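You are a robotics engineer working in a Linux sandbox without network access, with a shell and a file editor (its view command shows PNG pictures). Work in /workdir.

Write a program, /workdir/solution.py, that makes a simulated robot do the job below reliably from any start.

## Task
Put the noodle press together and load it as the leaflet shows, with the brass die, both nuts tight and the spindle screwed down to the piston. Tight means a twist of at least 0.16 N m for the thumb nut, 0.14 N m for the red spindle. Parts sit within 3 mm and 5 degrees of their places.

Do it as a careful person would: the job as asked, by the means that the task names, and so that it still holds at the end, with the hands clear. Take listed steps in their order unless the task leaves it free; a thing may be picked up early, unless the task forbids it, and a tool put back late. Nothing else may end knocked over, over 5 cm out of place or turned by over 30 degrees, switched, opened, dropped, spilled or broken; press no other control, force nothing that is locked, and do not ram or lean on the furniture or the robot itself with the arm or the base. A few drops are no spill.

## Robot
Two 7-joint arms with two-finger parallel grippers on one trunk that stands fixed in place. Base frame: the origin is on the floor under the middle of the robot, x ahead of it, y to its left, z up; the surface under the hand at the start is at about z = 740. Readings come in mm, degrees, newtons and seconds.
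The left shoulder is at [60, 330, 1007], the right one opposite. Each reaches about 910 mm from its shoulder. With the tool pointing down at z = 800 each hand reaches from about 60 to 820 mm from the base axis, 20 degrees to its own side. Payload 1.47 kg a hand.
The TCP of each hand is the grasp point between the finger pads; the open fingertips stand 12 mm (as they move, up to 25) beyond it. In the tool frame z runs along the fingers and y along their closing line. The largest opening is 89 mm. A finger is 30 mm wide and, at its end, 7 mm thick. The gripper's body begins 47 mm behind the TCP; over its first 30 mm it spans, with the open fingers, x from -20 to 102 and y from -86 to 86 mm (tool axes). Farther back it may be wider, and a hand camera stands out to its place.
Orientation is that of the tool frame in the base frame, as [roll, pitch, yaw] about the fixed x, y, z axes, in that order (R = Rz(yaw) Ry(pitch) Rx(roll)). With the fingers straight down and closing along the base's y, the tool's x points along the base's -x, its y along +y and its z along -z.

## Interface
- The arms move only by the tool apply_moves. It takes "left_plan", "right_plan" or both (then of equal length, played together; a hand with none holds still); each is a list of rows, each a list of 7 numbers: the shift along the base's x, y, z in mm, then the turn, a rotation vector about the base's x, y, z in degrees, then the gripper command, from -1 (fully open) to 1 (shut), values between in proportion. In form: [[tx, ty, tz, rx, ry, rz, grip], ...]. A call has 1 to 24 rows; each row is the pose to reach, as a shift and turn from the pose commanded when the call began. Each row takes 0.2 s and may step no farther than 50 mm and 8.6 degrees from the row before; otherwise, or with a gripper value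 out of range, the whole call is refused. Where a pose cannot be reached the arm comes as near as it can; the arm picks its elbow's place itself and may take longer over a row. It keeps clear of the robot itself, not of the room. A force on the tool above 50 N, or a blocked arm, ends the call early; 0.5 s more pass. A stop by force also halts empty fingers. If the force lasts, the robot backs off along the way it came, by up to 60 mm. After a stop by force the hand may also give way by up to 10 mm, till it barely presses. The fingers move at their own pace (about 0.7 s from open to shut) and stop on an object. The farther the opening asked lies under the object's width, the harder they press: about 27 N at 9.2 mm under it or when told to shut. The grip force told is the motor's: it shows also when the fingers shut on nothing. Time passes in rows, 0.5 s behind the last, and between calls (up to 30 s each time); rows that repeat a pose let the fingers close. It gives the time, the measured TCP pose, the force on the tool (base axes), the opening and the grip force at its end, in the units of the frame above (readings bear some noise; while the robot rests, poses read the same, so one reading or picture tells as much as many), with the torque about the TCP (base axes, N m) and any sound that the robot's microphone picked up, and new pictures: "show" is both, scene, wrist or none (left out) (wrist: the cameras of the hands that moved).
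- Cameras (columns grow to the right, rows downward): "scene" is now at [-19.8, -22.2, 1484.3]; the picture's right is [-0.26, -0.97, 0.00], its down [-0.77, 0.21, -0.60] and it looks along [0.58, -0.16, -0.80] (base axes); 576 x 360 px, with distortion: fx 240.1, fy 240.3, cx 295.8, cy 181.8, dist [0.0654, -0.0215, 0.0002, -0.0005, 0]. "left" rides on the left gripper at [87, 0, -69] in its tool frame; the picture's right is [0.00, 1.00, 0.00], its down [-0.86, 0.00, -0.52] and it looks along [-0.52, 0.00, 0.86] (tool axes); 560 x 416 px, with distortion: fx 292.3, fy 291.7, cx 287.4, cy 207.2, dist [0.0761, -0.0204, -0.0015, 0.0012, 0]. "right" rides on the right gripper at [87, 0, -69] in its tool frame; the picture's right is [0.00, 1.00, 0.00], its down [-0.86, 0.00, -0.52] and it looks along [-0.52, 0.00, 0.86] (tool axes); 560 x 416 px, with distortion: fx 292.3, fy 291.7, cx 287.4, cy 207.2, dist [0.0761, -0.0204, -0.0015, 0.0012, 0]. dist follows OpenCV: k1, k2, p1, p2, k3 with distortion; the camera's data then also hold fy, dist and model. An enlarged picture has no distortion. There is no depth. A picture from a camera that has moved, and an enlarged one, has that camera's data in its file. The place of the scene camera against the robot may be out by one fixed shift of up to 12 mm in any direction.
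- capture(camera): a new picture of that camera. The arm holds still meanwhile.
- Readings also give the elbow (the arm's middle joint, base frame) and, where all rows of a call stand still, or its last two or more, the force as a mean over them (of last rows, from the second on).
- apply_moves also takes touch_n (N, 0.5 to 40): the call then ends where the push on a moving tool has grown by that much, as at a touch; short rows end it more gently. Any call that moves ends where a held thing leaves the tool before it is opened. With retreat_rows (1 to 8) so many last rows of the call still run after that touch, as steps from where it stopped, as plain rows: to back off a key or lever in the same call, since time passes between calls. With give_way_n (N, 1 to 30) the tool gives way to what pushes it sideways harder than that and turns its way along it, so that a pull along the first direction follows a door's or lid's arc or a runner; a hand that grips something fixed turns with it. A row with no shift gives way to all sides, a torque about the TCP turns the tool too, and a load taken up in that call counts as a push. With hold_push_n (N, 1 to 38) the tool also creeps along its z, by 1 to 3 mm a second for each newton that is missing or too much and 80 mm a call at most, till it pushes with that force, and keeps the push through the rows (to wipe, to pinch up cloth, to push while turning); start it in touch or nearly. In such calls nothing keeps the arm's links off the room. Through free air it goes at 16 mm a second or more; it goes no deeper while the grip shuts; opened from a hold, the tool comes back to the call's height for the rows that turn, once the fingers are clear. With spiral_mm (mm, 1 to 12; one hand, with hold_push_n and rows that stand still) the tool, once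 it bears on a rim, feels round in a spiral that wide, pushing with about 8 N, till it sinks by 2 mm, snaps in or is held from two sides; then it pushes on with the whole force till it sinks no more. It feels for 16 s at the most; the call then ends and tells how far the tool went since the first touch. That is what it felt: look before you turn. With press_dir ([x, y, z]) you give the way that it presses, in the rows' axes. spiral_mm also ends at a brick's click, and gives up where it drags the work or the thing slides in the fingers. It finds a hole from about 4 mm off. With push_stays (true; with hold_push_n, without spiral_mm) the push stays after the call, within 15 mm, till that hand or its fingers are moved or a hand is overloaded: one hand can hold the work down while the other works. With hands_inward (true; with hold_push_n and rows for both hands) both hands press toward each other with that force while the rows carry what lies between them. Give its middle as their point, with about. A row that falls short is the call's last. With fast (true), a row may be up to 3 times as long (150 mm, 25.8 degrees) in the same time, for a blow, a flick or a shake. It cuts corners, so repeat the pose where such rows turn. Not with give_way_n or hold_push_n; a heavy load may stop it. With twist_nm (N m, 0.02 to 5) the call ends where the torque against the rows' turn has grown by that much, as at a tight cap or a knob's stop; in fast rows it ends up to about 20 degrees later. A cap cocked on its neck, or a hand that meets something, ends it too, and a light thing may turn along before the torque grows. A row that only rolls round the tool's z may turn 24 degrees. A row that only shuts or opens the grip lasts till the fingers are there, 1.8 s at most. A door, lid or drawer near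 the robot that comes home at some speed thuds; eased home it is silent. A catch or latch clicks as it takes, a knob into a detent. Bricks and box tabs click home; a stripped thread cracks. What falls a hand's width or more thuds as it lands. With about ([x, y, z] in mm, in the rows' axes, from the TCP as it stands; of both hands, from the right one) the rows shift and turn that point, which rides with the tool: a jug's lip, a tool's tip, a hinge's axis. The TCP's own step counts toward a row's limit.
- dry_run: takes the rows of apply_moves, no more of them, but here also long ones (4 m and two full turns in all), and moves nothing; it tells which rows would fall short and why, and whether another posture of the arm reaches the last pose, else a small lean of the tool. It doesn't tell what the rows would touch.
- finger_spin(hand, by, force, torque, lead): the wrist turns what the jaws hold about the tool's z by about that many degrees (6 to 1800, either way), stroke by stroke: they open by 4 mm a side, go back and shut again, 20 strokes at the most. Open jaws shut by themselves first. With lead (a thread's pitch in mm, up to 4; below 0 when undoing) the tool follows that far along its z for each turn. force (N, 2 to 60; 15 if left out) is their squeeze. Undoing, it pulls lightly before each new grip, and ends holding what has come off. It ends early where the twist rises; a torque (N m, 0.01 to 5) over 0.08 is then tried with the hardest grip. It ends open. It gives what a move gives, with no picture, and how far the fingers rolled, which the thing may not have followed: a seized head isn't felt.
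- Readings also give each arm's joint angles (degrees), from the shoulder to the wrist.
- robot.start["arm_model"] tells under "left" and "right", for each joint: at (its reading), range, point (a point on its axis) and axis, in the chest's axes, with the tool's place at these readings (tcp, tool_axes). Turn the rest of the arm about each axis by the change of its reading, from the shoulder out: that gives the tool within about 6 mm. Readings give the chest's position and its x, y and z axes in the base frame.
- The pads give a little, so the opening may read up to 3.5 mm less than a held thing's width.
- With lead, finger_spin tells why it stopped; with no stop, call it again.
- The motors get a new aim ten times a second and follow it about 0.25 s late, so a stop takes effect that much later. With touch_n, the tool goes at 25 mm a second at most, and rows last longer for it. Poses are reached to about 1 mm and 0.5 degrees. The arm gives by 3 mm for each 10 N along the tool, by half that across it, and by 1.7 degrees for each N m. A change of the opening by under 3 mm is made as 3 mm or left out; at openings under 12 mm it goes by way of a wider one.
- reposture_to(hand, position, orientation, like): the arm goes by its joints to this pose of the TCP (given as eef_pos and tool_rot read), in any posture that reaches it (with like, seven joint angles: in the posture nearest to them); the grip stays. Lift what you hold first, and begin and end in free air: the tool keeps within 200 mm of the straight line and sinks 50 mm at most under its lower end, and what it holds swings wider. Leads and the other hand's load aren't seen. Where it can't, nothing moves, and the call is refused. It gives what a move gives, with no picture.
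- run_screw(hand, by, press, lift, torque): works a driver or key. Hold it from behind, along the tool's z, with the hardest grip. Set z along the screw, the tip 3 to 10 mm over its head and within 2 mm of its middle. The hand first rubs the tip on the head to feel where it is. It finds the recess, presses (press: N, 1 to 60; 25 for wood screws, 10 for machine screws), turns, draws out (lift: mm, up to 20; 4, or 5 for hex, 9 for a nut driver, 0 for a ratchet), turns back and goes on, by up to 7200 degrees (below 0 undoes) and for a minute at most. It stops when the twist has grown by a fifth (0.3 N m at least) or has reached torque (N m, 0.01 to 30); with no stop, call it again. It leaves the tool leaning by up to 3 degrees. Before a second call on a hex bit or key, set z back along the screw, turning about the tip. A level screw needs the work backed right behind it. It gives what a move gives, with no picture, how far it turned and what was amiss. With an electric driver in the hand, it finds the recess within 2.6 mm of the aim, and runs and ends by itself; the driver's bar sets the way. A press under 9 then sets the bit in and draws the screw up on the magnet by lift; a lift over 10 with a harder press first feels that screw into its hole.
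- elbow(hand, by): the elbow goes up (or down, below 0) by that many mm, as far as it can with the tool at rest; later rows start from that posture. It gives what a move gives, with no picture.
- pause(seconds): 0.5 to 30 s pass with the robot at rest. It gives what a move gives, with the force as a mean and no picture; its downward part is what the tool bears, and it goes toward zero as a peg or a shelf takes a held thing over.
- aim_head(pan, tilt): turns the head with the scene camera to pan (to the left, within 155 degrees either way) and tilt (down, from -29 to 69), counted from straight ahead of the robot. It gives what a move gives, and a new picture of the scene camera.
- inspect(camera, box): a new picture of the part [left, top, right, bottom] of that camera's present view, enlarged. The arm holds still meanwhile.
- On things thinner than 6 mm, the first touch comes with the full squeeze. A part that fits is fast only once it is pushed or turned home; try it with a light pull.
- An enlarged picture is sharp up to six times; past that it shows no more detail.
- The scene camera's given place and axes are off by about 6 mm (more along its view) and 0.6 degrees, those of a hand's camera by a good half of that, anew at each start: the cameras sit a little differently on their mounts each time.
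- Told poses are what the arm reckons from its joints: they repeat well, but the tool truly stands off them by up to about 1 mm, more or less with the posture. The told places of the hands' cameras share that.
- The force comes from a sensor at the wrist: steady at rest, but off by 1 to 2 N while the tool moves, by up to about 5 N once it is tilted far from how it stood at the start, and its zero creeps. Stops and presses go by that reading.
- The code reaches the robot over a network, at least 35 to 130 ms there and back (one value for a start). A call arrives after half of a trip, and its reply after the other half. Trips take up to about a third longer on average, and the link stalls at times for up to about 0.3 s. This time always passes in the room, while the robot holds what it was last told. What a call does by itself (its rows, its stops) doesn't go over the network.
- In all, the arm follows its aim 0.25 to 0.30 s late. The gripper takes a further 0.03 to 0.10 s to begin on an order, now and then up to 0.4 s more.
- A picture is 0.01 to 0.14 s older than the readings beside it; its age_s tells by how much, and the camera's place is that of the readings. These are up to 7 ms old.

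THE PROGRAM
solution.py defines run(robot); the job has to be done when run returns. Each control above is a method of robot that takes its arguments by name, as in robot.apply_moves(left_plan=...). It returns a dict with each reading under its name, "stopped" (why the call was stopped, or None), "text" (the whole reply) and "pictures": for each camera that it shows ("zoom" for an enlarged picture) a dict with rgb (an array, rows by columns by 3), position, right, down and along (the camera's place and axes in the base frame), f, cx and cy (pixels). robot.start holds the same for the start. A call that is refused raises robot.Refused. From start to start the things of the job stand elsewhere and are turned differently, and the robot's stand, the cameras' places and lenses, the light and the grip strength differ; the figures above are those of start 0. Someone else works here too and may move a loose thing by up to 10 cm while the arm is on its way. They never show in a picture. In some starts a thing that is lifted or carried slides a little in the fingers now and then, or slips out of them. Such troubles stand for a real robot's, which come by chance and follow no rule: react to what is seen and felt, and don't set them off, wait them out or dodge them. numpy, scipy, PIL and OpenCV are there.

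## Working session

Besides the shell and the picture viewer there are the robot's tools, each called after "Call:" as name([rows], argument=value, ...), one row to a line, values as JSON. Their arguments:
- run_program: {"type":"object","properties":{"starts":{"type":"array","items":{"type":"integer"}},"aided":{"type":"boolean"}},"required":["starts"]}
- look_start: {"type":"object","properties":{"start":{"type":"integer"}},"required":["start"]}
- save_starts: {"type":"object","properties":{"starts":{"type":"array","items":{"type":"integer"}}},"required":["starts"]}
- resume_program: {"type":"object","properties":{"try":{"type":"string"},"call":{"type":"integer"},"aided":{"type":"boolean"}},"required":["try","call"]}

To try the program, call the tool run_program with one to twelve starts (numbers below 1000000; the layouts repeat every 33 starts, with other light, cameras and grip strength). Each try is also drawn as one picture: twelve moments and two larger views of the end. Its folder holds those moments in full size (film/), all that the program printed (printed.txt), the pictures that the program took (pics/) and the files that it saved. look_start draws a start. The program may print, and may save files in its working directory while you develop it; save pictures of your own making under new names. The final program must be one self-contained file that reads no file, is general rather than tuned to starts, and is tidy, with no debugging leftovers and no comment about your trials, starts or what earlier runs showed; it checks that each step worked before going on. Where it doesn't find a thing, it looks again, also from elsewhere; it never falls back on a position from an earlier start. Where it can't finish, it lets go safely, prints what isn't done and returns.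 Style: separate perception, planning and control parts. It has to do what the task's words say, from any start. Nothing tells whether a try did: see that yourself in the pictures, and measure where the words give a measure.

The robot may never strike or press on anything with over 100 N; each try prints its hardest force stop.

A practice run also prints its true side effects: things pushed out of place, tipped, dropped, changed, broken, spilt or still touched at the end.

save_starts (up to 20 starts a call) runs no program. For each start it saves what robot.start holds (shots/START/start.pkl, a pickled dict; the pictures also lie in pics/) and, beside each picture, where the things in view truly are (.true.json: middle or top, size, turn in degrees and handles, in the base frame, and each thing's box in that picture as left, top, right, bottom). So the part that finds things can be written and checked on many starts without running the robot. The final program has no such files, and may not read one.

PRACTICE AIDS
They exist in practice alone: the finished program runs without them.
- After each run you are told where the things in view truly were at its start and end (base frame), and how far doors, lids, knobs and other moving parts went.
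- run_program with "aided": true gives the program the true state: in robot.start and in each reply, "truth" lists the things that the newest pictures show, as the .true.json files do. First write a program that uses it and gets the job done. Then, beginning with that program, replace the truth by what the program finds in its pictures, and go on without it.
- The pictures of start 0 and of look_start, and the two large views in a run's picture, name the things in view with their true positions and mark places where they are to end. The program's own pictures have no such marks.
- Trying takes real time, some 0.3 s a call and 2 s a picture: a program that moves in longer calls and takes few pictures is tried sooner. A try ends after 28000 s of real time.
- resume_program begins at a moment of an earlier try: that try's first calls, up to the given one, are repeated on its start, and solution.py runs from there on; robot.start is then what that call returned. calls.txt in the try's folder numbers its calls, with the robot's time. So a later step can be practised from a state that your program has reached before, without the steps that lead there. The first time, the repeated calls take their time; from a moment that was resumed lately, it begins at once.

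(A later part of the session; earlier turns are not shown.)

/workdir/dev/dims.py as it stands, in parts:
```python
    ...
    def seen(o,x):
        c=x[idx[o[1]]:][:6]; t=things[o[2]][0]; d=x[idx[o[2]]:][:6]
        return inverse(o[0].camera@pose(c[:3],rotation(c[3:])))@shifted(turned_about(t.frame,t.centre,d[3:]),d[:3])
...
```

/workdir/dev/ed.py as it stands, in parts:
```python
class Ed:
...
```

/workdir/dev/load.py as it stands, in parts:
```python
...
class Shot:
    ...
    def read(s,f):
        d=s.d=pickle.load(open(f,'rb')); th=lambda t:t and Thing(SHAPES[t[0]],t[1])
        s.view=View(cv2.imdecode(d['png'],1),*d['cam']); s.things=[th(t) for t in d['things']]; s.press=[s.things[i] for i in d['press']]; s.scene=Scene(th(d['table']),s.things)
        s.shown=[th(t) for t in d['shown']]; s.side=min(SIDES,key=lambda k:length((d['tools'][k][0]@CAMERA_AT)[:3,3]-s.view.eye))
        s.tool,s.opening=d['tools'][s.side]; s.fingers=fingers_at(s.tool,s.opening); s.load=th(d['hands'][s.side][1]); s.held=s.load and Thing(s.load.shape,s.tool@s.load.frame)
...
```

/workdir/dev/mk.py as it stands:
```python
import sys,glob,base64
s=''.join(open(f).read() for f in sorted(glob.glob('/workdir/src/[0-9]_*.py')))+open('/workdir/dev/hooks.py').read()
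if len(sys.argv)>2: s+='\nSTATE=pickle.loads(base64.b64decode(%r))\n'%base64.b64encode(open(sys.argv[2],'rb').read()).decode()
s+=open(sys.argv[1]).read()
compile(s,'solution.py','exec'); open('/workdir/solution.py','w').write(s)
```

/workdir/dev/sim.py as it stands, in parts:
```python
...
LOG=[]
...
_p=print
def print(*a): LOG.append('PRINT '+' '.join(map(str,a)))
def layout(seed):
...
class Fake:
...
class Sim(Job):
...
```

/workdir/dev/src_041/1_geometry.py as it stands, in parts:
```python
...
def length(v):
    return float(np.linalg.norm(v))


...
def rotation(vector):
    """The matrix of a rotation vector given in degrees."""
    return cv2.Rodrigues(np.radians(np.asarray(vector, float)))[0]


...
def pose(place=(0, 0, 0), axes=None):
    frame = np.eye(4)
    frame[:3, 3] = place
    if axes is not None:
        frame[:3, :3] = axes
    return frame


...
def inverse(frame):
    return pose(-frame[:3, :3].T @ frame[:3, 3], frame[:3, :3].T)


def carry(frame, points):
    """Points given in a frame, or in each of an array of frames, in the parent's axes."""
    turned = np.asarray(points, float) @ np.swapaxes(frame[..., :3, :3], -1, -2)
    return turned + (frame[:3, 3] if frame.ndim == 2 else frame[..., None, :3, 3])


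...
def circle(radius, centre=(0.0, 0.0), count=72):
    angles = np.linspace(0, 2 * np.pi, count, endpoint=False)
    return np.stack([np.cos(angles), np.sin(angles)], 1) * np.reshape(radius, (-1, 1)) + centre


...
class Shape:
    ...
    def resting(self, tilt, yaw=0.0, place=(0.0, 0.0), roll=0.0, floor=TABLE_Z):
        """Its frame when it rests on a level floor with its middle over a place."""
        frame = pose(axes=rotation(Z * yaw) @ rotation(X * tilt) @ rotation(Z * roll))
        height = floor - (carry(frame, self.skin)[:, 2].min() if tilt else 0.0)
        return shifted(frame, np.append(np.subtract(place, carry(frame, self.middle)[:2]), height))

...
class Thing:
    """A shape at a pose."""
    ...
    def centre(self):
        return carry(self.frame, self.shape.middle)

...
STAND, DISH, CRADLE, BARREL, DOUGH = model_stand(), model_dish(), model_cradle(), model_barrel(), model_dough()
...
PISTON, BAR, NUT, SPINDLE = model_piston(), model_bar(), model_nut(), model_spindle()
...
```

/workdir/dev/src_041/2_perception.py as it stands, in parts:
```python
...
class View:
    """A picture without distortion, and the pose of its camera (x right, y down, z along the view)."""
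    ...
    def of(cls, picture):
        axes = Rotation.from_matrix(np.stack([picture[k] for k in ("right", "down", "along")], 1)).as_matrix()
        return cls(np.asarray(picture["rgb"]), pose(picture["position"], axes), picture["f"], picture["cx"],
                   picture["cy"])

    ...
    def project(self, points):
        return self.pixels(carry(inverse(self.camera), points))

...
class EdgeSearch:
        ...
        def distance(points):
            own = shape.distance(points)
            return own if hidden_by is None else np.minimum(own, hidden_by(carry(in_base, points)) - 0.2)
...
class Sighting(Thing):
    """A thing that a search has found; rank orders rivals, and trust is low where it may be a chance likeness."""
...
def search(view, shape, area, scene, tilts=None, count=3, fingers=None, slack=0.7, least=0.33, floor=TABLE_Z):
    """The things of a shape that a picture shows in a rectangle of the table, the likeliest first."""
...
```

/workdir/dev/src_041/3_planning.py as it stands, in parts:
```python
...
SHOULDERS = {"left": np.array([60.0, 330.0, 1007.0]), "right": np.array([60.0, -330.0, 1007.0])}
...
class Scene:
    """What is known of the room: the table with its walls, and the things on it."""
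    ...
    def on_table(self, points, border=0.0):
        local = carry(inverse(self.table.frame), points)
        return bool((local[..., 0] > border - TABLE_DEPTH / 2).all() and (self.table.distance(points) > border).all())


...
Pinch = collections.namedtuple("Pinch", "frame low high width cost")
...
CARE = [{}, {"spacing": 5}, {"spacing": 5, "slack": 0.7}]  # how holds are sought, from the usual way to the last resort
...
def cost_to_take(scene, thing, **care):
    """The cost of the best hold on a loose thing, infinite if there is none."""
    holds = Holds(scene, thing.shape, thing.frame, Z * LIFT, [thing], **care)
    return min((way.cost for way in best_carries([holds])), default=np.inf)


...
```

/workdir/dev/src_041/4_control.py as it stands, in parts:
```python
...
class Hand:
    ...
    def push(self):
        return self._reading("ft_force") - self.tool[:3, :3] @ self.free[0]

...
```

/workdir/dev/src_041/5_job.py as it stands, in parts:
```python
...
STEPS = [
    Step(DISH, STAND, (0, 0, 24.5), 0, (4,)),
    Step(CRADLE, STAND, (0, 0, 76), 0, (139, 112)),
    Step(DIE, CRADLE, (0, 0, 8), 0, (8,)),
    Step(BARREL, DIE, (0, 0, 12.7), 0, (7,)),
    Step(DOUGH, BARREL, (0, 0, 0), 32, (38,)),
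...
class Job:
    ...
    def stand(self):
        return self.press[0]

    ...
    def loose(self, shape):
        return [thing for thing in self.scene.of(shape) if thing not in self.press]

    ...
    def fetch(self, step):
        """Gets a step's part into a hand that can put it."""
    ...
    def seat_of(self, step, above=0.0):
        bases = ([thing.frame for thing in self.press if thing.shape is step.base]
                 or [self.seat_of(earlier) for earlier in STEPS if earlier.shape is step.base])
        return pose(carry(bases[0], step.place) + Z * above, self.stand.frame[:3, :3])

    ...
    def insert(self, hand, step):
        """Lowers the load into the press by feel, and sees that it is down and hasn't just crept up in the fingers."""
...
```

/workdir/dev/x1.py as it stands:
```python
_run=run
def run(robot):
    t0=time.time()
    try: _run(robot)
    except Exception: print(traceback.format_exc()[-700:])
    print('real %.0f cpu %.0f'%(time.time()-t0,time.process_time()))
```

```bash
cd /workdir && cp dev/sol_039.py solution.py && grep -n -i "nut\|forward\|suspect" runs/041_start75/log.txt | grep -v " J " | cut -c1-170 | head -24; echo; awk '/tight at/{f=1} f' runs/041_start53/log.txt | grep -v " J \|suspect\|== step" | cut -c1-150 | head -90
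```

```text
19:[39 73s]    found thumb nut [884.15 -64.96 748.26] 0 0.49 1.63 0.68
29:[39 73s] forward thumb nut {} 29.37
30:[43 110s] look thumb nut (([ 0.72, -1.  ,  0.17]), 0.85, 2.33, 0.65, 0.0)
32:[48 118s] closed thumb nut 29.20 27.8 push [-0.5  0.3 -0. ]
38:[65 138s]    suspect [697.34  47.78 782.92] 0.45 1.36 (90, 0.31, 0.95, 0.0)
39:[66 138s]    suspect [672.88  47.39 783.16] 0.43 1.32 (90, 0.46, 1.17, 0.0)
40:[68 145s] look up there thumb nut [-0.77 -0.57 -0.89] 0.17
42:[68 145s] look thumb nut None
43:[70 145s]    suspect [617.73  30.98 755.07] 0.29 1.03 None
44:[74 154s]    suspect [736.95 237.74 783.02] 0.46 1.53 None
45:[75 154s]    suspect [712.48 205.76 783.  ] 0.45 1.37 (90, 0.49, 1.72, 0.0)
46:[76 154s]    suspect [697.31 322.55 769.57] 0.52 1.19 (90, 0.58, 1.22, 0.07)
179:[246 427s] plans thumb nut [('Carry', (4.7), 'left', (0, -5, 0))]
180:[248 432s] look thumb nut (([-0.18,  0.9 ,  0.01]), 0.81, 2.33, 0.72, 0.0)
182:[253 440s] closed thumb nut 28.80 27.8 push [ 0.2 -0.1  0. ]
205:[291 494s] closed thumb nut 28.80 27.5 push [ 1.  0. -0.]
222:[389 697s] PRINT the thumb nut is tight at 0.29 N m
224:[391 697s] placed thumb nut [-0.06  0.71 -0.18] 0.30 0.85
227:[391 697s] plans thumb nut [('Relay', (31.2), 'left', (0, -90, 0))]
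228:[393 711s] look up there thumb nut [-1.41  2.11  0.82] 0.12
230:[393 711s] look thumb nut None
231:[394 711s] PRINT setback: the thumb nut isn't where it was seen
233:[397 716s]    suspect [861.46  99.86 755.12] 0.46 1.26 (0, 0.64, 1.9, 0.58)
235:[397 716s] PRINT setback: no hand can bring the thumb nut to its place

[380 687s] PRINT the thumb nut is tight at 0.28 N m
[381 687s] press [0.74 0.55 1.04] -0.33 0.55
[382 687s] placed thumb nut [-0.81  1.1  -0.07] 0.37 0.81
[382 687s]       err [ 1.36 -0.45  1.17]
[382 687s] plans thumb nut [('Carry', (4.8), 'right', (0, 5, 0))]
[385 694s] look thumb nut (([ 0.17, -0.13,  0.31]), 0.8, 2.22, 0.57, 0.0)
[385 694s]       err [ 0.15 -0.25  0.45]
[390 702s] closed thumb nut 28.80 27.8 push [-0.3 -0.3 -0.2]
[391 704s] STOP apply_moves stopped in row 5 (right hand): the held thing left the tool; the commanded pose is now the measured one
[391 704s] PRINT setback: the thumb nut slipped in the right hand
[395 708s] lost thumb nut at [ 344.45 -403.05  789.05]
[400 713s] plans thumb nut [('Relay', (69.2), 'right', (0, -165, 0)), ('Handover', (24.6), 'left', (1, 150, 0))]
[405 744s] look thumb nut (([0.45, 0.2 , 0.24]), 0.73, 1.99, 0.69, 180.0)
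[405 744s]       err [-0.26  0.82  0.29]
[410 753s] closed thumb nut 0.00 21.9 push [0.4 1.8 7. ]
[412 756s] PRINT setback: the fingers didn't close on the thumb nut
[412 756s] plans thumb nut [('Relay', (69.1), 'right', (0, -165, 0)), ('Handover', (24.6), 'left', (1, -150, 180))]
[414 769s] look thumb nut (([ 1.82, -6.29,  0.  ]), 0.72, 1.92, 0.76, 180.0)
[414 769s]       err [-0.44  0.54  0.29]
[419 776s] closed thumb nut 0.00 22.0 push [-0.5  2.   6.7]
[421 780s] PRINT setback: the fingers didn't close on the thumb nut
[421 780s] plans thumb nut [('Relay', (69.0), 'right', (0, -165, 0)), ('Handover', (25.6), 'left', (1, 150, 0))]
[423 796s] look thumb nut (([ 1.18, -5.77, -0.01]), 0.74, 1.88, 0.66, 180.0)
[423 796s]       err [0.74 0.77 0.28]
[428 804s] closed thumb nut 0.00 21.8 push [-0.2  1.3  6.5]
[430 807s] PRINT setback: the fingers didn't close on the thumb nut
[430 807s] plans thumb nut [('Relay', (69.0), 'right', (0, -165, 0)), ('Handover', (25.9), 'left', (1, -150, 180))]
[432 819s] look thumb nut (([ 2.49, -7.02,  0.  ]), 0.7, 1.73, 0.62, 180.0)
[432 819s]       err [0.23 0.75 0.28]
[437 827s] closed thumb nut 16.80 27.9 push [-0.   0.9  3.6]
[439 828s]       err [ 0.17  1.08 -2.31]
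[439 828s] load [ 1.29 -0.2   3.02] [-0.04  0.28 -0.02] 0.68 depth 2.00
[441 833s]       err [ 0.4   0.57 -3.46]
[441 833s] load [-0.24 -0.15  0.73] [-0.  -0.1 -0. ] 0.68 depth 1.50
[445 840s] PRINT setback: the thumb nut slid in the fingers and is taken anew
[445 840s] plans thumb nut [('Relay', (68.9), 'right', (0, -165, 0)), ('Handover', (23.7), 'left', (1, -150, 0))]
[448 877s] look thumb nut (([ 0.17, -1.92, -0.08]), 0.74, 2.0, 0.52, 180.0)
[448 877s]       err [ 0.17 -0.92  0.37]
[453 885s] closed thumb nut 16.80 28.0 push [0.2 1.4 4.8]
[455 886s]       err [-0.28  0.92  0.56]
[455 886s] load [-0.98  1.24 -0.24] [ 0.18  1.13 -0.1 ] 0.69 depth 4.00
[457 889s]       err [-0.15  0.34  0.72]
[457 889s] load [-0.24  0.46  0.38] [ 0.08  0.05 -0.05] 0.76 depth 4.00
[461 895s] PRINT setback: the thumb nut slid in the fingers and is taken anew
[461 895s] plans thumb nut [('Relay', (68.9), 'right', (0, -165, 0)), ('Handover', (23.6), 'left', (1, 150, 180))]
[463 927s] look thumb nut (([-0.28, -1.4 , -0.02]), 0.73, 1.94, 0.52, 180.0)
[463 927s]       err [-0.28 -1.4   0.43]
[468 934s] closed thumb nut 16.80 27.7 push [0.  1.4 5.5]
[470 936s]       err [-1.84  0.72  1.7 ]
[470 936s] load [-1.22 -0.15 -1.12] [ 0.04 -0.98 -0.02] 0.44 depth 4.00
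[472 938s]       err [-1.82  0.82  1.13]
[472 938s] load [-0.11 -0.03  0.05] [ 0.07 -1.4  -0.04] 0.44 depth 4.00
[476 945s] PRINT setback: the thumb nut slid in the fingers and is taken anew
[476 945s] plans thumb nut [('Relay', (68.9), 'right', (0, -165, 0)), ('Handover', (24.1), 'left', (0, 165, 0))]
[478 980s] look thumb nut (([ 2.15, -0.87, -0.21]), 0.69, 1.88, 0.62, 180.0)
[478 980s]       err [0.15 0.13 0.24]
[483 988s] closed thumb nut 29.10 28.1 push [ 0.1 -0.1  0.1]
[485 989s]       err [-0.14  1.54 -0.85]
[485 989s] load [-0.8  -0.75  0.71] [-0.04  0.15 -0.01] 0.78 depth 7.00
[490 1002s]       err [ 1.87 -0.37  1.12]
[490 1002s] load [-0.31 -0.02  0.29] [-0.01  0.51 -0.  ] 0.76 depth 6.00
[494 1009s] handover [-0.18 -0.27 -0.08] 0.87
[499 1016s] closed thumb nut 28.80 27.5 push [-4.7 -4.8  1.8]
[505 1029s]       err [1.06 0.05 0.79]
[505 1029s] load [ 1.09 -2.05  2.7 ] [-0.66 -0.23 -0.  ] 0.87 depth 9.00
[506 1032s] STOP apply_moves stopped in row 9 (right hand): the held thing left the tool; the commanded pose is now the measured one
[506 1032s] PRINT setback: the thumb nut slipped in the right hand
[510 1036s] lost thumb nut at [ 468.99   19.26 1013.41]
[517 1049s] PRINT setback: no hand can bring the thumb nut to its place
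[535 1096s] look thumb nut None
[545 1113s] look up there thumb nut [ 2.7   1.2  -0.12] 0.35
[545 1113s]       err [  66.25 -100.02 -166.29]
[545 1113s] look thumb nut None
[552 1128s] look thumb nut None
[561 1144s] look up there thumb nut [0. 0. 0.] 0.00
[561 1144s]       err [ -21.31 -100.01 -102.01]
[561 1144s] look thumb nut None
[570 1158s] look thumb nut None
[585 1189s] look thumb nut None
[587 1189s] plans thumb nut [('Carry', (35.6), 'right', (0, -60, 0)), ('Relay', (31.1), 'right', (0, 90, 180))]
[589 1200s] look thumb nut None
[590 1200s] PRINT setback: the thumb nut isn't where it was seen
[608 1226s] look thumb nut None
[620 1245s] look thumb nut None
[631 1264s] look thumb nut None
[646 1298s] look up there thumb nut [-1.84 -2.19  1.64] 0.30
[646 1298s]       err [ -10.43  -90.67 -100.8 ]
[646 1298s] look thumb nut None
[666 1330s] look thumb nut None
[685 1366s] look thumb nut None
```

```bash
cd /workdir && sed -n 34,52p runs/041_start75/log.txt | grep -v " J " | cut -c1-170; ls runs/041_start75/v0[01]*.jpg | tr '\n' ' '; sed -n 252,273p src/5_job.py; grep -n "^class Sighting" -A200 src/2_perception.py | grep -n "def \|class "
```

```text
[50 119s] load [-0.1   0.43  0.79] [0.03 1.11 0.05] 0.89 depth 9.00
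[52 124s]       err [-0.43 -0.82 -0.5 ]
[52 124s] load [0.22 0.1  0.04] [-0.03  0.53 -0.05] 0.92 depth 9.00
[56 131s] == step 0
[65 138s]    suspect [697.34  47.78 782.92] 0.45 1.36 (90, 0.31, 0.95, 0.0)
[66 138s]    suspect [672.88  47.39 783.16] 0.43 1.32 (90, 0.46, 1.17, 0.0)
[68 145s] look up there thumb nut [-0.77 -0.57 -0.89] 0.17
[68 145s]       err [85.64 56.03 34.29]
[68 145s] look thumb nut None
[70 145s]    suspect [617.73  30.98 755.07] 0.29 1.03 None
[74 154s]    suspect [736.95 237.74 783.02] 0.46 1.53 None
[75 154s]    suspect [712.48 205.76 783.  ] 0.45 1.37 (90, 0.49, 1.72, 0.0)
[76 154s]    suspect [697.31 322.55 769.57] 0.52 1.19 (90, 0.58, 1.22, 0.07)
[76 154s] == step 0
[76 154s] == step 0
[76 154s] plans dish [('Carry', (2.4), 'left', (0, 0, 180))]
[78 161s] look dish (([-0.16, -0.05,  0.59]), 0.85, 2.09, 0.37, 0.0)
[78 161s]       err [-0.71  0.28 -0.02]
[83 169s] closed dish 7.20 27.4 push [-0.1 -0.   0. ]
runs/041_start75/v001_head.jpg runs/041_start75/v002_look.jpg runs/041_start75/v003_load.jpg runs/041_start75/v004_load.jpg runs/041_start75/v005_search.jpg runs/041_start75/v006_suspect.jpg runs/041_start75/v007_suspect.jpg runs/041_start75/v008_look.jpg runs/041_start75/v009_look.jpg runs/041_start75/v010_search.jpg runs/041_start75/v011_suspect.jpg runs/041_start75/v012_search.jpg runs/041_start75/v013_suspect.jpg runs/041_start75/v014_suspect.jpg runs/041_start75/v015_suspect.jpg runs/041_start75/v016_look.jpg runs/041_start75/v017_load.jpg runs/041_start75/v018_load.jpg runs/041_start75/v019_press.jpg             thing.frame = rolled_like(thing.frame, planned)
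        change = inverse(planned) @ thing.frame
        if length(change[:3, 3]) > 12 or length(rotation_vector(change[:3, :3])) > 15:
            raise Trouble(f"the {thing.shape.name} lies differently than seen before")
        self.doubted = [other for other in self.doubted if not found_again or other.shape is not thing.shape]
        return hand

    def pick(self, thing, way, lift):
        """Takes a thing with the hand and grip of a plan, and lifts it."""
        hand = self.reach_for(thing, way)
        hand.close_on(thing.shape, thing.frame @ way.grip.frame, way.grip.width)
        hand.load, self.failed_puts = Thing(thing.shape, inverse(hand.tool) @ thing.frame), 0
        self.scene.things.remove(thing)
        if hand.straight(shifted(hand.tool, lift), 10, rest=1, **({} if thing.lies_on_table else {"touch_n": 15.0})):
            self.scene.things.append(hand.held)
            hand.let_go()
            raise Trouble(f"the {thing.shape.name} is caught on something")
        if self.measure_load(hand) > 12 or grip_depth(hand.load, hand.opening) < 4.5:
            self.lay_down(hand)
            raise Trouble(f"the {thing.shape.name} slid in the fingers and is taken anew")
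        return hand

1:440:class Sighting(Thing):
6:445-    def __init__(self, view, guess, others, fingers, slack):
13:452-    def fits_into(self, scene):
19:458-def clashes(thing, others, overlap=3.0):
26:465-def around(point, reach):
30:469-def search(view, shape, area, scene, tilts=None, count=3, fingers=None, slack=0.7, least=0.33, floor=TABLE_Z):
32:471-    def is_possible(guess):
43:482-def find_table(view):
54:493-def find_room(view):
66:505-def find_missing(view, scene):
84:523-def search_about(view, thing, scene, fingers, slack=0.7):
92:531-def suspects(view, shape, area, scene, fingers):
108:547-def spot(view, shape, area, scene, enlarge, fingers):
121:560-def most_trusted(*sightings):
```

```bash
cd /workdir && sed -n 440,561p src/2_perception.py; python3 - <<'E'
exec(open('/workdir/dev/load.py').read())
ims=[]
for n in ('v001_head','v005_search','v010_search','v012_search'):
    d=pickle.load(open(f'/workdir/runs/041_start75/{n}.pkl','rb')); rgb=cv2.imdecode(d['png'],1); v=View(rgb,*d['cam'])
    p=v.project([(862,95,748)])[0]; print(n,rgb.shape,p,v.eye)
    im=np.ascontiguousarray(rgb[...,::-1]); cv2.circle(im,tuple(int(x) for x in p),26,(0,255,0),1)
    x,y=np.clip(p.astype(int)-(200,130),0,(im.shape[1]-400,im.shape[0]-300)); ims.append(im[y:y+300,x:x+400])
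cv2.imwrite('/tmp/a.png',np.hstack([ims[0],ims[2],ims[3]]))
E
```

```text
class Sighting(Thing):
    """A thing that a search has found; rank orders rivals, and trust is low where it may be a chance likeness."""

    SURE, LIKELY, FAINT = 0.56, 0.46, 0.3

    def __init__(self, view, guess, others, fingers, slack):
        fitted = refine(view, guess, others, fingers, slack)
        super().__init__(fitted.shape, fitted.frame, fitted.score)
        self.colour = colour_match(view, self)
        self.rank = guess.score + self.score + 0.12 * (abs(lean(guess.frame) - self.shape.tilts[0]) < 1)
        self.trust = (self.score + least_outline(view, self, hider(others, fingers))) / 2

    def fits_into(self, scene):
        """Whether there is room for it; a trusted one may have nudged its neighbours or overhang the table."""
        return (scene.on_table(self.centre[None]) and (self.trust >= self.SURE or scene.on_table(self.skin, -12.0))
                and not clashes(self, scene.things, 14.0 if self.trust >= self.LIKELY else 3.0))


def clashes(thing, others, overlap=3.0):
    """Whether a thing would take up the room of another."""
    return any(min(other.distance(thing.skin).min(), thing.distance(other.skin).min()) < -overlap
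               or length(other.centre - thing.centre) < 15
               for other in others if BOARD not in (other.shape, thing.shape) or other.shape is thing.shape)


def around(point, reach):
    return np.subtract(point[:2], reach), np.add(point[:2], reach)


def search(view, shape, area, scene, tilts=None, count=3, fingers=None, slack=0.7, least=0.33, floor=TABLE_Z):
    """The things of a shape that a picture shows in a rectangle of the table, the likeliest first."""
    def is_possible(guess):
        return (guess.score > 0.45 and all(other.distance(guess.centre) > -1 for other in scene.things)
                and all(in_sight(guess.centre[None], view.eye, screen.distance)[0] for screen in scene.of(LEAFLET)))
    scan = Scan(view, shape, *area)
    guesses = [guess for tilt in tilts or shape.tilts[:1]
               for guess in itertools.islice(filter(is_possible, scan.candidates(tilt, 5 * count, floor=floor)), count)]
    sightings = [Sighting(view, guess, scene.things, fingers, slack) for guess in guesses]
    return sorted((each for each in sightings if each.score > least and not is_mistaken(view, each)
                   and each.fits_into(scene)), key=lambda each: -each.rank - each.trust)


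def find_table(view):
    """The table top by its long edges; its right end is where the colour of the wood ends."""
    table = Scan(view, TABLE, (450, -480), (920, 240)).candidates(0, 1, np.arange(-27, 27.1, 1.5))[0]
    shifts = np.arange(-800, 800, 10.0)
    pixels = view.project(carry(table.frame,
                                [[(x, TABLE_END + shift, 0) for x in range(-300, 301, 40)] for shift in shifts]))
    wood = (likeness(sample(view.hues(), pixels), TABLE.colour) * view.holds(pixels)).mean(1)
    table.frame = table.frame @ pose(Y * shifts[np.cumsum(wood - 0.3).argmin()])
    return fit_thing([view], table, (15, 15, 4, 0, 0, 2), reach=30.0, fine=4.0)


def find_room(view):
    """The table with its walls and the leaflet, in a wide picture of the head camera."""
    table = find_table(view)
    leaflets = Scan(view, LEAFLET, (520, -400), (1000, 800)).candidates(0, 3, np.arange(-40, 40.1, 3))
    leaflets = [each for each in leaflets if each.score > 0.85 and carry(inverse(table.frame), each.centre)[1] < 740]
    return table, [fit_thing([view], each, (15, 15, 4, 0, 0, 3), reach=30.0, fine=4.0) for each in leaflets[:1]]


ON_TABLE = [STAND, DISH, CRADLE, DIE, STEEL_DIE, BARREL, DOUGH, PISTON, BAR, NUT, NUT, SPINDLE, REST, BOARD]
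WORK_AREA = (220.0, -700.0), (960.0, 720.0)


def find_missing(view, scene):
    """The things on the table that the scene doesn't hold yet; of two that claim one place, the surer gets it."""
    missing = collections.Counter(ON_TABLE) - collections.Counter(thing.shape for thing in scene.things)
    claims = [thing for shape, count in missing.items()
              for thing in search(view, shape, WORK_AREA, scene, count=count + 2, slack=1)]
    found = []
    for thing in sorted(claims, key=lambda thing: -thing.rank):
        clear = thing.rank + thing.colour > 1.7 and thing.colour > 0.15
        if clear and missing[thing.shape] and not clashes(thing, found):
            missing[thing.shape] -= 1
            found.append(thing)
            trace("   found", thing.shape.name, thing.centre, round(lean(thing.frame)), thing.score, thing.rank, thing.colour)
    return found


DECKS = {STAND: 28.0, CRADLE: 16.0}  # the heights of broad tops on which a small fallen part may stay


def search_about(view, thing, scene, fingers, slack=0.7):
    """The likeliest sighting of a thing about where it is thought to rest, however it may lie, or None."""
    floor = TABLE_Z if thing.lies_on_table else thing.skin[:, 2].min()
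    found = search(view, thing.shape, around(thing.centre, 22), scene, thing.shape.tilts, 1, fingers, slack,
                   floor=floor)
    return found[0] if found else None


def suspects(view, shape, area, scene, fingers):
    """Sightings in a rectangle, on the table or on what stands there, that deserve a closer look."""
    found = search(view, shape, area, scene, shape.tilts, 3, fingers, 1.0, 0.25)
    for deck in scene.things:
        low, high = np.maximum(deck.skin.min(0)[:2], area[0]), np.minimum(deck.skin.max(0)[:2], area[1])
        if deck.shape in DECKS and shape.radius < 60 and (high - low).min() > 20:
            floor = deck.frame[2, 3] + DECKS[deck.shape]
            found += [each for each in search(view, shape, (low, high), scene, shape.tilts, 2, fingers, 1.0,
                                              floor=floor) if deck.distance(np.append(each.centre[:2], floor)) < 4]
    distinct = []
    for each in sorted(found, key=lambda each: -each.rank - each.trust):
        if all(length(other.centre - each.centre) > 20 for other in distinct):
            distinct.append(each)
    return distinct


def spot(view, shape, area, scene, enlarge, fingers):
    """The most trusted sighting of a shape in a rectangle, or None; enlarge takes a closer picture of some points."""
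    best = None
    for suspect in suspects(view, shape, area, scene, fingers)[:3]:
        if best is None or best.trust < Sighting.SURE:
            close = enlarge(suspect.skin, 25)
            seen = search_about(close, suspect, scene, fingers, 1.5)
            trace("   suspect", suspect.centre, suspect.trust, suspect.rank, seen and (round(lean(seen.frame)), round(seen.trust, 2), round(seen.rank, 2), round(seen.colour, 2)))
            show(close, [seen] if seen else [], "suspect")
            best = most_trusted(best, seen)
    return best


def most_trusted(*sightings):
    return max(filter(None, sightings), key=lambda each: each.trust, default=None)
v001_head (622, 1670, 3) [775.67 108.85] [ -14.41    3.05 1483.44]
v005_search (622, 1670, 3) [775.67 108.85] [ -14.41    3.05 1483.44]
v010_search (414, 560, 3) [ 85.26 210.18] [ 678.17 -122.28  924.04]
v012_search (414, 560, 3) [-36.62 159.14] [ 550.59  -23.38 1019.87]
```

View /tmp/a.png

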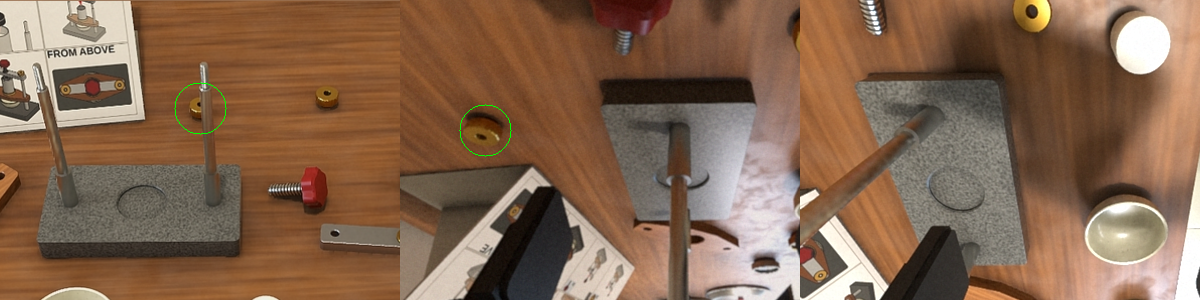

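```bash
cd /workdir && python3 - <<'E'
import glob,re,collections,pickle,numpy as np
C=collections.defaultdict(lambda:([],[]))
for f in glob.glob('runs/03[4-8]_*/log.txt')+glob.glob('runs/04*/log.txt'):
    L=open(f).read().split('\n')
    for a,b in zip(L,L[1:]):
        m=re.search(r'\] look (.*?) \(\(.*\), ([\d.]+), ([\d.]+), ([\d.]+), ([\d.]+)\)',a)
        if m and 'err' in b:
            e=np.linalg.norm([float(x) for x in b.split('err [')[1].strip(']').split()])
            C[m.group(1)][int(e>12)].append((float(m.group(4)),float(m.group(2))))
for k,(t,f) in C.items(): print(k,len(t),'lowest colour',sorted(t)[:4],'false',f)
print()
G=collections.defaultdict(list)
for f in sorted(glob.glob('runs/0[34]*/log.txt')):
    L=[l for l in open(f).read().split('\n') if 'plans ' in l or 'closed ' in l or 'setback' in l or 'handover' in l or '] load' in l]
    for i,l in enumerate(L):
        if 'plans ' in l:
            P=re.findall(r"\('(\w+)', \(?([\d.]+)\)?, '(\w+)', \((.*?)\)\)",l)
            if not P: continue
            p=min(P,key=lambda p:float(p[1]))
            if p[0]=='Handover' or (p[3][0]!='0' and 'cradle' not in l):
                nx=[]
                for x in L[i+1:i+9]:
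                    if 'plans ' in x: break
                    nx.append('d'+x.split()[-1] if '] load' in x else 'HO' if 'handover' in x else re.sub(r'.*?([\d.]+) [\d.]+ push.*',r'c\1',x) if 'closed' in x else x.split('setback:')[1][-26:])
                print(f[5:-8],l.split('plans ')[1].split(' [')[0],p[0],p[3],nx[:6])
for f in sorted(glob.glob('runs/041_start53/v*.pkl')):
    d=pickle.load(open(f,'rb'))
    if 505<=d['calls']<=530: print(f[-16:],d['calls'],[(x['centre'],x['tilt']) for x in d['truth'] if 'nut' in x['name'] and x['centre'][2]!=950])
E
grep -n "def grip_depth" -A10 src/*.py | cut -d- -f3-; grep -n "def colour_match" -A16 src/2_perception.py | cut -d- -f2-
```

```text
dish 50 lowest colour [(0.14, 0.85), (0.16, 0.82), (0.18, 0.81), (0.21, 0.9)] false []
cradle 55 lowest colour [(0.0, 0.65), (0.0, 0.66), (0.05, 0.62), (0.05, 0.65)] false []
brass die 53 lowest colour [(0.5, 0.87), (0.53, 0.87), (0.56, 0.83), (0.63, 0.89)] false []
barrel 48 lowest colour [(0.36, 0.84), (0.39, 0.87), (0.41, 0.86), (0.41, 0.89)] false [(0.43, 0.27)]
dough 46 lowest colour [(0.22, 0.75), (0.23, 0.78), (0.24, 0.88), (0.27, 0.76)] false []
piston 51 lowest colour [(0.11, 0.86), (0.2, 0.85), (0.24, 0.84), (0.28, 0.77)] false []
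cross bar 67 lowest colour [(0.24, 0.63), (0.25, 0.63), (0.35, 0.55), (0.36, 0.55)] false [(0.7, 0.24)]
thumb nut 108 lowest colour [(0.0, 0.95), (0.0, 0.95), (0.0, 0.95), (0.03, 0.93)] false [(0.07, 0.25), (0.0, 0.5), (0.0, 0.41), (0.08, 0.23)]
spindle 65 lowest colour [(0.13, 0.76), (0.13, 0.77), (0.15, 0.54), (0.17, 0.59)] false [(0.58, 0.49)]

033_start5 cross bar Relay 3, 5, 180 ["ar isn't where it was seen"]
033_start5 cross bar Handover 1, 165, 180 ['fferently than seen before']
033_start5 cross bar Handover 3, 10, 0 ['fferently than seen before']
033_start5 cross bar Handover 2, -165, 0 ['fferently than seen before']
033_start5 cross bar Handover 3, 5, 180 ['fferently than seen before']
033_start5 cross bar Handover 3, 165, 180 ['c0.00', "n't close on the cross bar"]
033_start5 cross bar Handover 3, 10, 180 ['fferently than seen before']
033_start5 cross bar Handover 3, 15, 180 ['fferently than seen before']
034_start43 thumb nut Handover 0, -180, 0 ['c29.60', 'd7.00', 'd7.00', 'HO', 'c29.60', 'd12.00']
034_start46 cross bar Handover 2, -180, 0 ['fferently than seen before']
034_start46 cross bar Handover 1, -180, 180 ['fferently than seen before']
034_start46 cross bar Handover 2, -180, 0 ['fferently than seen before']
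034_start46 cross bar Handover 1, -180, 180 ['fferently than seen before']
034_start46 cross bar Handover 2, -150, 0 ['fferently than seen before']
034_start46 cross bar Handover 1, 150, 180 ['fferently than seen before']
034_start52 spindle Relay 1, 75, 180 ['c13.20', 'd9.00', 'd9.00']
034_start9 cross bar Handover 1, -120, 180 ["ar isn't where it was seen", 'the cross bar to its place', 'the cross bar to its place', 'the cross bar to its place', 'the cross bar to its place', 'the cross bar to its place']
037_start44 cross bar Carry 2, 30, 180 ['c27.90', 'd9.00', 'd9.00', 'd8.00']
038_start72 spindle Relay 1, 105, 0 ['c13.30', 'd9.00', 'd9.00']
038_start9 cross bar Carry 2, 22, 180 ['c28.00', 'd9.00', 'd9.00', 'd9.00']
041_start53 thumb nut Handover 1, 150, 0 ['c0.00', "n't close on the thumb nut"]
041_start53 thumb nut Handover 1, -150, 180 ['c0.00', "n't close on the thumb nut"]
041_start53 thumb nut Handover 1, 150, 0 ['c0.00', "n't close on the thumb nut"]
041_start53 thumb nut Handover 1, -150, 180 ['c16.80', 'd2.00', 'd1.50', ' fingers and is taken anew']
041_start53 thumb nut Handover 1, -150, 0 ['c16.80', 'd4.00', 'd4.00', ' fingers and is taken anew']
041_start53 thumb nut Handover 1, 150, 180 ['c16.80', 'd4.00', 'd4.00', ' fingers and is taken anew']
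041_start53 thumb nut Handover 0, 165, 0 ['c29.10', 'd7.00', 'd6.00', 'HO', 'c28.80', 'd9.00']
041_start9 cross bar Carry 1, -10, 0 ['c28.00', 'd10.00', 'd10.00', 'd10.00']
53/v088_load.pkl 505 [([348.0, 226.0, 1046.0], 54)]
/v089_search.pkl 515 [([1182.0, 1146.0, 8.0], 180)]
v090_suspect.pkl 516 [([1182.0, 1146.0, 8.0], 180)]
v091_suspect.pkl 517 [([1182.0, 1146.0, 8.0], 180)]
/v092_search.pkl 521 [([1182.0, 1146.0, 8.0], 180)]
/v093_search.pkl 528 [([1182.0, 1146.0, 8.0], 180)]
/v094_search.pkl 530 [([1182.0, 1146.0, 8.0], 180)]
src/1_geometry.py:468:def grip_depth(load, opening):
    """How far in from the pads' borders a thing in the tool frame still bears on them."""
    pads = pad_points(opening, 1.0)
    depths = np.minimum(15 - np.abs(pads[0, :, 0]), fingertip(opening) - pads[0, :, 2])
    return max(depths[gaps < max(gaps.min(), 0) + 1.0].max() for gaps in load.distance(pads))


def fingers_at(tool, opening):
    """Distance function of the two fingers."""
    solids, back = [block(low, high) for low, high in finger_blocks(opening)], inverse(tool)
    return lambda points: np.min([solid(carry(back, points)) for solid in solids], axis=0)
322:def colour_match(view, thing):
    """How well the faces of a thing that are in sight show its colour, from 0 to 1."""
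    spots = thing.shape.seen_from(carry(inverse(thing.frame), view.eye) - thing.shape.middle)[1]
    pixels = view.project(carry(thing.frame, spots))
    pixels = pixels[view.holds(pixels)]
    return float(likeness(sample(view.hues(), pixels), thing.shape.colour).mean()) if len(pixels) else 0.0


class Scan:
    """Slides a shape over a rectangle of the table and scores its contour and colour at each place and turn."""

    PATCH = 240.0

    def __init__(self, view, shape, low, high):
        self.view, self.shape = view, shape
        self.cell = cell = float(np.clip(shape.radius / 22, 2.0, 10.0))
        span = np.subtract(high, low)
```

```bash
cd /workdir && n=$(grep -n "turns without" runs/041_start45/log.txt | cut -d: -f1); awk -v n=$n 'NR<n+400' runs/041_start45/log.txt | awk '/tight at/{c++} c==1' | grep -v " J \|err\|== \|press\|load" | python3 -c "
import sys,re
out=[]
for l in sys.stdin:
    m=re.search(r'(stroke|creep) (\d+) z ([\d.]+).*twist (\S+)',l)
    if m: out.append(('\nS%s z%s %s'%m.group(2,3,4)) if m.group(1)=='stroke' else m.group(4)[-2:])
    else: out.append('\n'+l.strip().split('] ',1)[1][:90])
print(' '.join(out).replace('\nS','| S')[:3500])"; echo; awk '/plans spindle/{f=1} f' runs/041_start56/log.txt | grep "plans\|lower\|inserted\|turn\|pull\|setback" | cut -c1-110 | head -26; grep -n "^def plan_route" -A62 src/3_planning.py | cut -d- -f2-
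```

```text
PRINT the thumb nut is tight at 0.31 N m 
placed thumb nut [-0.05  0.11 -0.06] 0.12 0.82 
plans thumb nut [('Carry', (13.6), 'left', (0, -30, 0))] 
look thumb nut (([-0.08,  1.34,  0.1 ]), 0.95, 2.04, 0.0, 0.0) 
closed thumb nut 30.00 21.0 push [-0.3 -0.1 -0.2] 
lower left 2.19 
   ease -0.60 [ 0.   1.2 -0.3] [ 0.01 -0.01 -0.01] 
inserted 0.17 
   first turn 35 983.20 [-1.04  2.38 -1.5 ] 0.02 
   first turn 35 983.40 [-2.61  2.93  0.3 ] 0.01 
   pull 983.40 [ 0.49  0.43 -1.5 ] 
   pull 983.40 [-0.01  0.83 -5.7 ] 
strokes left (0, -37, 0) 90 11.40 travel 7.75 
on thread [-0.03  0.2   0.08] 0.90 
closed thumb nut 30.00 20.6 push [-0.2  0.3 -0.1] | S90 z982.30 -0.01 | S90 z981.80 -0.06 | S90 z981.40 -0.05 | S90 z981.50 0.04 | S90 z980.80 -0.03 | S90 z980.20 -0.02 | S90 z981.00 -0.04 | S90 z979.50 0.02 | S90 z979.00 -0.04 | S90 z978.90 0.00 | S90 z978.40 -0.09 | S90 z978.40 -0.10 | S90 z977.70 -0.05 | S90 z977.40 -0.09 | S90 z976.80 -0.01 | S90 z976.50 -0.06 | S90 z976.40 -0.08 | S90 z975.90 -0.11 | S90 z976.00 -0.11 | S90 z975.10 -0.05 | S90 z975.00 -0.11 | S90 z974.60 -0.06 | S90 z974.50 -0.13 | S90 z974.30 -0.13 | S20 z974.40 -0.00 27 28 17 14 14 | S6 z975.10 0.11 03 | S90 z974.40 -0.05 | S57 z973.90 -0.09 06 | S90 z973.70 -0.05 | S21 z975.00 -0.14 19 20 21 18 19 11 19 12 16 15 | S6 z974.80 0.13 11 09 10 03 | S90 z974.10 0.01 | S90 z974.40 -0.09 | S90 z974.80 0.04 | S90 z973.60 -0.04 | S59 z974.10 -0.08 09 11 06 | S90 z973.90 0.13 04 
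PRINT setback: the thumb nut turns without coming tight 
strokes left (0, 37, 180) 90 11.30 travel 0.00 
on thread [-0.33 -0.13 -0.41] 0.90 
closed thumb nut 29.60 20.9 push [-0.8  0.6  0.2] | S89 z975.30 0.06 | S90 z975.40 -0.11 | S89 z976.50 -0.04 | S1 z975.90 -0.03 17 17 15 11 09 04 | S90 z975.80 0.07 | S1 z975.90 0.03 19 17 13 23 22 | S4 z976.60 0.21 19 09 16 15 | S6 z976.00 0.19 15 09

[505 927s] plans spindle [('Carry', (13.1), 'right', (0, 30, 180))]
[511 941s] PRINT setback: the spindle lies differently than seen before
[511 941s] plans spindle [('Carry', (8.6), 'right', (0, -30, 0))]
[532 982s] lower left -3.96
[533 982s] inserted -4.09
[535 987s]    first turn 37 1007.50 [-0.9 -0.7  0.5] -0.00
[537 990s]    first turn 37 1006.00 [-1.34 -2.12  0.6 ] 0.09
[539 992s]    first turn 37 1003.80 [-1.54 -1.5  -1.7 ] 0.18
[541 994s]    pull 1005.50 [-1.54 -1.4  -1.6 ]
[542 995s]    pull 1007.30 [-1.44 -1.1  -1.5 ]
[543 996s]    pull 1009.20 [-1.24 -1.2  -1.6 ]
[549 1003s] PRINT setback: the spindle doesn't catch its thread
[563 1026s] lower left -3.76
[564 1026s] inserted -3.78
[566 1031s]    first turn 40 1004.10 [-1.41 -0.56 -0.6 ] -0.07
[568 1034s]    first turn 40 1002.70 [-1.94 -0.97 -0.8 ] 0.04
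[570 1037s]    first turn 40 1001.90 [-1.61 -0.86 -0.89] 0.15
[572 1039s]    pull 1002.90 [-1.92 -0.77 -1.49]
[573 1040s]    pull 1004.70 [-1.82 -0.47 -1.49]
[574 1041s]    pull 1006.30 [-1.92 -0.77 -1.39]
[580 1047s] PRINT setback: the spindle doesn't catch its thread
[593 1069s] plans spindle [('Carry', (8.2), 'right', (0, -37, 0))]
[595 1072s] PRINT setback: the spindle lies differently than seen before
[595 1072s] plans spindle [('Carry', (8.4), 'right', (0, 37, 180))]
[612 1105s] lower left 0.77
[613 1105s] inserted 0.30
660:def plan_route(scene, side, start, end, opening, load=None, other_arm=None):
    """Stances through which a hand goes from one tool pose to another in free air, as low and direct as it can."""
    first, last = stance_of(side, start), stance_of(side, end)
    at_ends = scene.hand_gap(side, np.array([start, end]), opening, load, other_arm)
    lowest = TABLE_Z + (115.0 if load is None else 82.0 + max(load.skin[:, 2].max(), 25.0))

    def is_free(route, margin=9.0):
        tools = poses_along(side, route, 14, 6)
        ways = [np.linalg.norm(tools[:, :3, 3] - stance[:3], axis=1) for stance in (first, last)]
        needed = np.minimum(margin, np.minimum(*[gap - 1.5 + 0.1 * way for gap, way in zip(at_ends, ways)]))
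        postures = Postures(side, np.concatenate([[tool_of(side, route[0])], tools]))
        return (np.isfinite(postures.strain(1.0)[1:][ways[0] > 40]).all()
                and np.abs(np.diff(postures.joints, axis=0)).max() < 25
                and (scene.hand_gap(side, tools, opening, load, other_arm) > needed).all())
    for margin, route in itertools.product((22.0, 9.0), plain_routes(side, first, last, lowest)):
        if is_free(route, margin):
            return route
    route = winding_route(first, last, lowest, is_free)
    trace("winding", route and np.round(route))
    if route is None:
        raise Trouble(f"there is no free way for the {side} hand")
    return route
```

```bash
cd /workdir && python3 - <<'E'
import glob,pickle,cv2,numpy as np
ims=[]
for f in sorted(glob.glob('runs/041_start56/v*.pkl')):
    d=pickle.load(open(f,'rb'))
    if 521<=d['calls']<=566 or 606<=d['calls']<=614:
        F=d['shown'][0][1]
        print(f[-14:],d['calls'],[(x['centre'],x['tilt']) for x in d['truth'] if x['name'] in('red spindle',)],d['shown'][0][0],F[:3,3].round(1),F[:3,2].round(3))
        if d['calls'] in (533,564,613): ims.append(cv2.resize(cv2.imread(f[:-3]+'jpg'),(420,312)))
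cv2.imwrite('/tmp/a.png',np.hstack(ims))
E
```

```text
/v076_load.pkl 523 [([850.0, -263.0, 796.0], 71)] spindle [ 866.7 -232.   787.4] [-0.66  -0.698  0.28 ]
/v077_load.pkl 527 [([493.0, 103.0, 995.0], 28)] spindle [505.1  99.8 960.4] [0.001 0.035 0.999]
v078_press.pkl 528 [([493.0, 103.0, 995.0], 28)] stand [585.4 154.8 740.1] [0. 0. 1.]
/v079_load.pkl 533 [([574.0, 156.0, 972.0], 28)] spindle [585.4 154.2 937. ] [0.01  0.009 1.   ]
/v080_load.pkl 554 [([584.0, 169.0, 997.0], 36)] spindle [584.7 154.1 960.2] [0.04  0.006 0.999]
/v081_load.pkl 558 [([493.0, 94.0, 996.0], 36)] spindle [506.2  99.9 961.2] [-0.003 -0.01   1.   ]
v082_press.pkl 559 [([493.0, 94.0, 996.0], 36)] stand [585.5 154.9 740.1] [0. 0. 1.]
/v083_load.pkl 564 [([572.0, 151.0, 973.0], 37)] spindle [585.6 154.9 937.3] [-0.007  0.017  1.   ]
/v089_load.pkl 607 [([506.0, 102.0, 993.0], 3)] spindle [506.8 102.4 960.7] [-0.02  -0.027  0.999]
v090_press.pkl 608 [([506.0, 102.0, 993.0], 3)] stand [585.2 155.1 740. ] [0. 0. 1.]
/v091_load.pkl 613 [([585.0, 157.0, 973.0], 0)] spindle [586.1 156.2 941.3] [-0.008 -0.015  1.   ]
```

View /tmp/a.png

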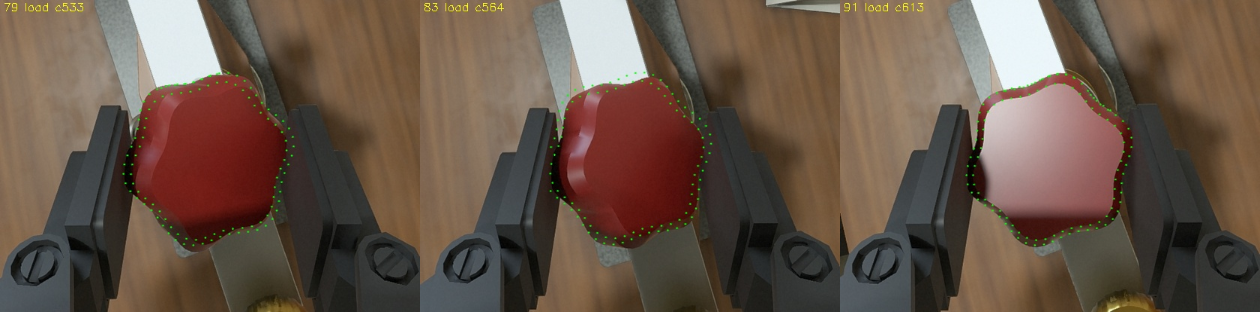

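```bash
cd /workdir && cat > /tmp/e.py <<'E'
import sys; sys.path.insert(0,'dev')
from ed import Ed
with Ed('src/3_planning.py') as e:
    e.r('''           NUT: [Pinch(pose(), 7.5, 16, 29.6, 0), Pinch(pose(), 0, 6.5, 18, 2),
                 Pinch(pose((0, 0, 8.5), rotation(X * 90)), -9, 9, 17, 3)],
''','''           NUT: [Pinch(pose(), 7.5, 16, 29.6, 0), Pinch(pose((0, 0, 8.5), rotation(X * 90)), -9, 9, 17, 3)],
''')
    e.r("Pinch(pose(), 4, 42, 14, 0)], }","Pinch(pose(), 4, 42, 14, 0)]}")
with Ed('src/2_perception.py') as e:
    e.r('''    def fits_into(self, scene):
''','''    @property
    def is_plain(self):
        """Whether one picture is proof enough: outline and colour agree, and it lies on the bare table."""
        return self.trust >= self.SURE and self.colour > 0.15 and self.lies_on_table

    def fits_into(self, scene):
''')
with Ed('src/5_job.py') as e:
    e.r("(seen.trust >= Sighting.SURE or self.stands_a_closer_look","(seen.is_plain or self.stands_a_closer_look")
    e.r("MOST_SETBACKS = 11","MOST_SETBACKS = 15")
E
python3 /tmp/e.py; cat > dev/h1.py <<'E'
"""fallen nut round the built press: which plan exists"""
exec(open('/workdir/dev/sim.py').read().split("if __name__")[0])
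def built(seed,n):
    job=Sim(Fake()); job.scene=layout(seed); job.press=job.scene.of(STAND)
    for st in STEPS[:n]:
        t=job.loose(st.shape)[0]; t.frame=job.seat_of(st); job.press.append(t)
    return job
def fallen(k):
    r=np.random.default_rng(k); job=built(k%20,8); t=job.loose(NUT)[0]; sc=job.scene
    while True:
        tilt=r.choice([0,180]); f=NUT.resting(tilt,0,job.stand.centre[:2]+r.uniform(-210,210,2)); n=Thing(NUT,f)
        if min(o.distance(n.skin).min() for o in sc.things if o is not t)>1 and sc.on_table(n.skin,5): t.frame=f; return job,t,tilt
if __name__=='__main__':
  for k in range(int(sys.argv[1]),int(sys.argv[2])):
    job,t,tilt=fallen(k); LOG.clear(); at=carry(inverse(job.stand.frame),t.centre)[:2].round(); c=t.centre[:2].round()
    far=min(length(t.centre-s) for s in SHOULDERS.values()); alone=cost_to_take(Scene(job.scene.table,[x for x in job.scene.things if x not in job.press]),t,**CARE[-1])
    try: job.fetch(STEPS[8]); res='ok'
    except Trouble as e: res='FAIL %s'%e
    _p(k,tilt,c,at,'far %.0f alone %.1f'%(far,alone),res[:40],'drag' if any('drags' in l for l in LOG) else '',flush=True)
E
export OMP_NUM_THREADS=1; (for k in 0 100; do timeout 560 python3 dev/h1.py $k $((k+60)) > /tmp/h$k.txt 2>&1 & done; wait); cat /tmp/h0.txt /tmp/h100.txt | wc -l; cat /tmp/h0.txt /tmp/h100.txt | grep -v " ok $" | cut -c1-130
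```

```text
89
```

```bash
cd /workdir && head -4 /tmp/h0.txt; sed -e 's/r.choice(\[0,180\])/r.choice([180,180,90])/' -e 's/NUT.resting(tilt,0,job.stand.centre\[:2\]+r.uniform(-210,210,2))/NUT.resting(tilt,r.uniform(0,360),r.uniform((300,-560),(860,560)))/' dev/h1.py > dev/h2.py; export OMP_NUM_THREADS=1; (for k in 200 300; do timeout 400 python3 dev/h2.py $k $((k+30)) > /tmp/h$k.txt 2>&1 & done; wait); cat /tmp/h200.txt /tmp/h300.txt | wc -l; cat /tmp/h200.txt /tmp/h300.txt | grep -v " ok $" | cut -c1-130; python3 dev/final.py /tmp/clean.py; python3 dev/mk.py dev/x1.py; rm -rf dev/src_042; cp -r src dev/src_042
```

```text
0 180 [ 430. -261.] [  43. -211.] far 457 alone 4.2 ok 
1 0 [ 818. -155.] [153. 187.] far 820 alone 5.0 ok 
2 180 [353. 250.] [-135.  -80.] far 399 alone 4.0 ok 
3 180 [488.  75.] [-133.  103.] far 562 alone 3.6 ok 
44
216 90 [843.  55.] [-14. 310.] far 867 alone inf FAIL no hand can bring the thumb nut to  drag
309 180 [851. 130.] [ -23. -171.] far 856 alone 8.2 FAIL no hand can bring the thumb nut to  drag
undefined set()
2779 lines, longest 120 over 120: 0 over 140: 0
```

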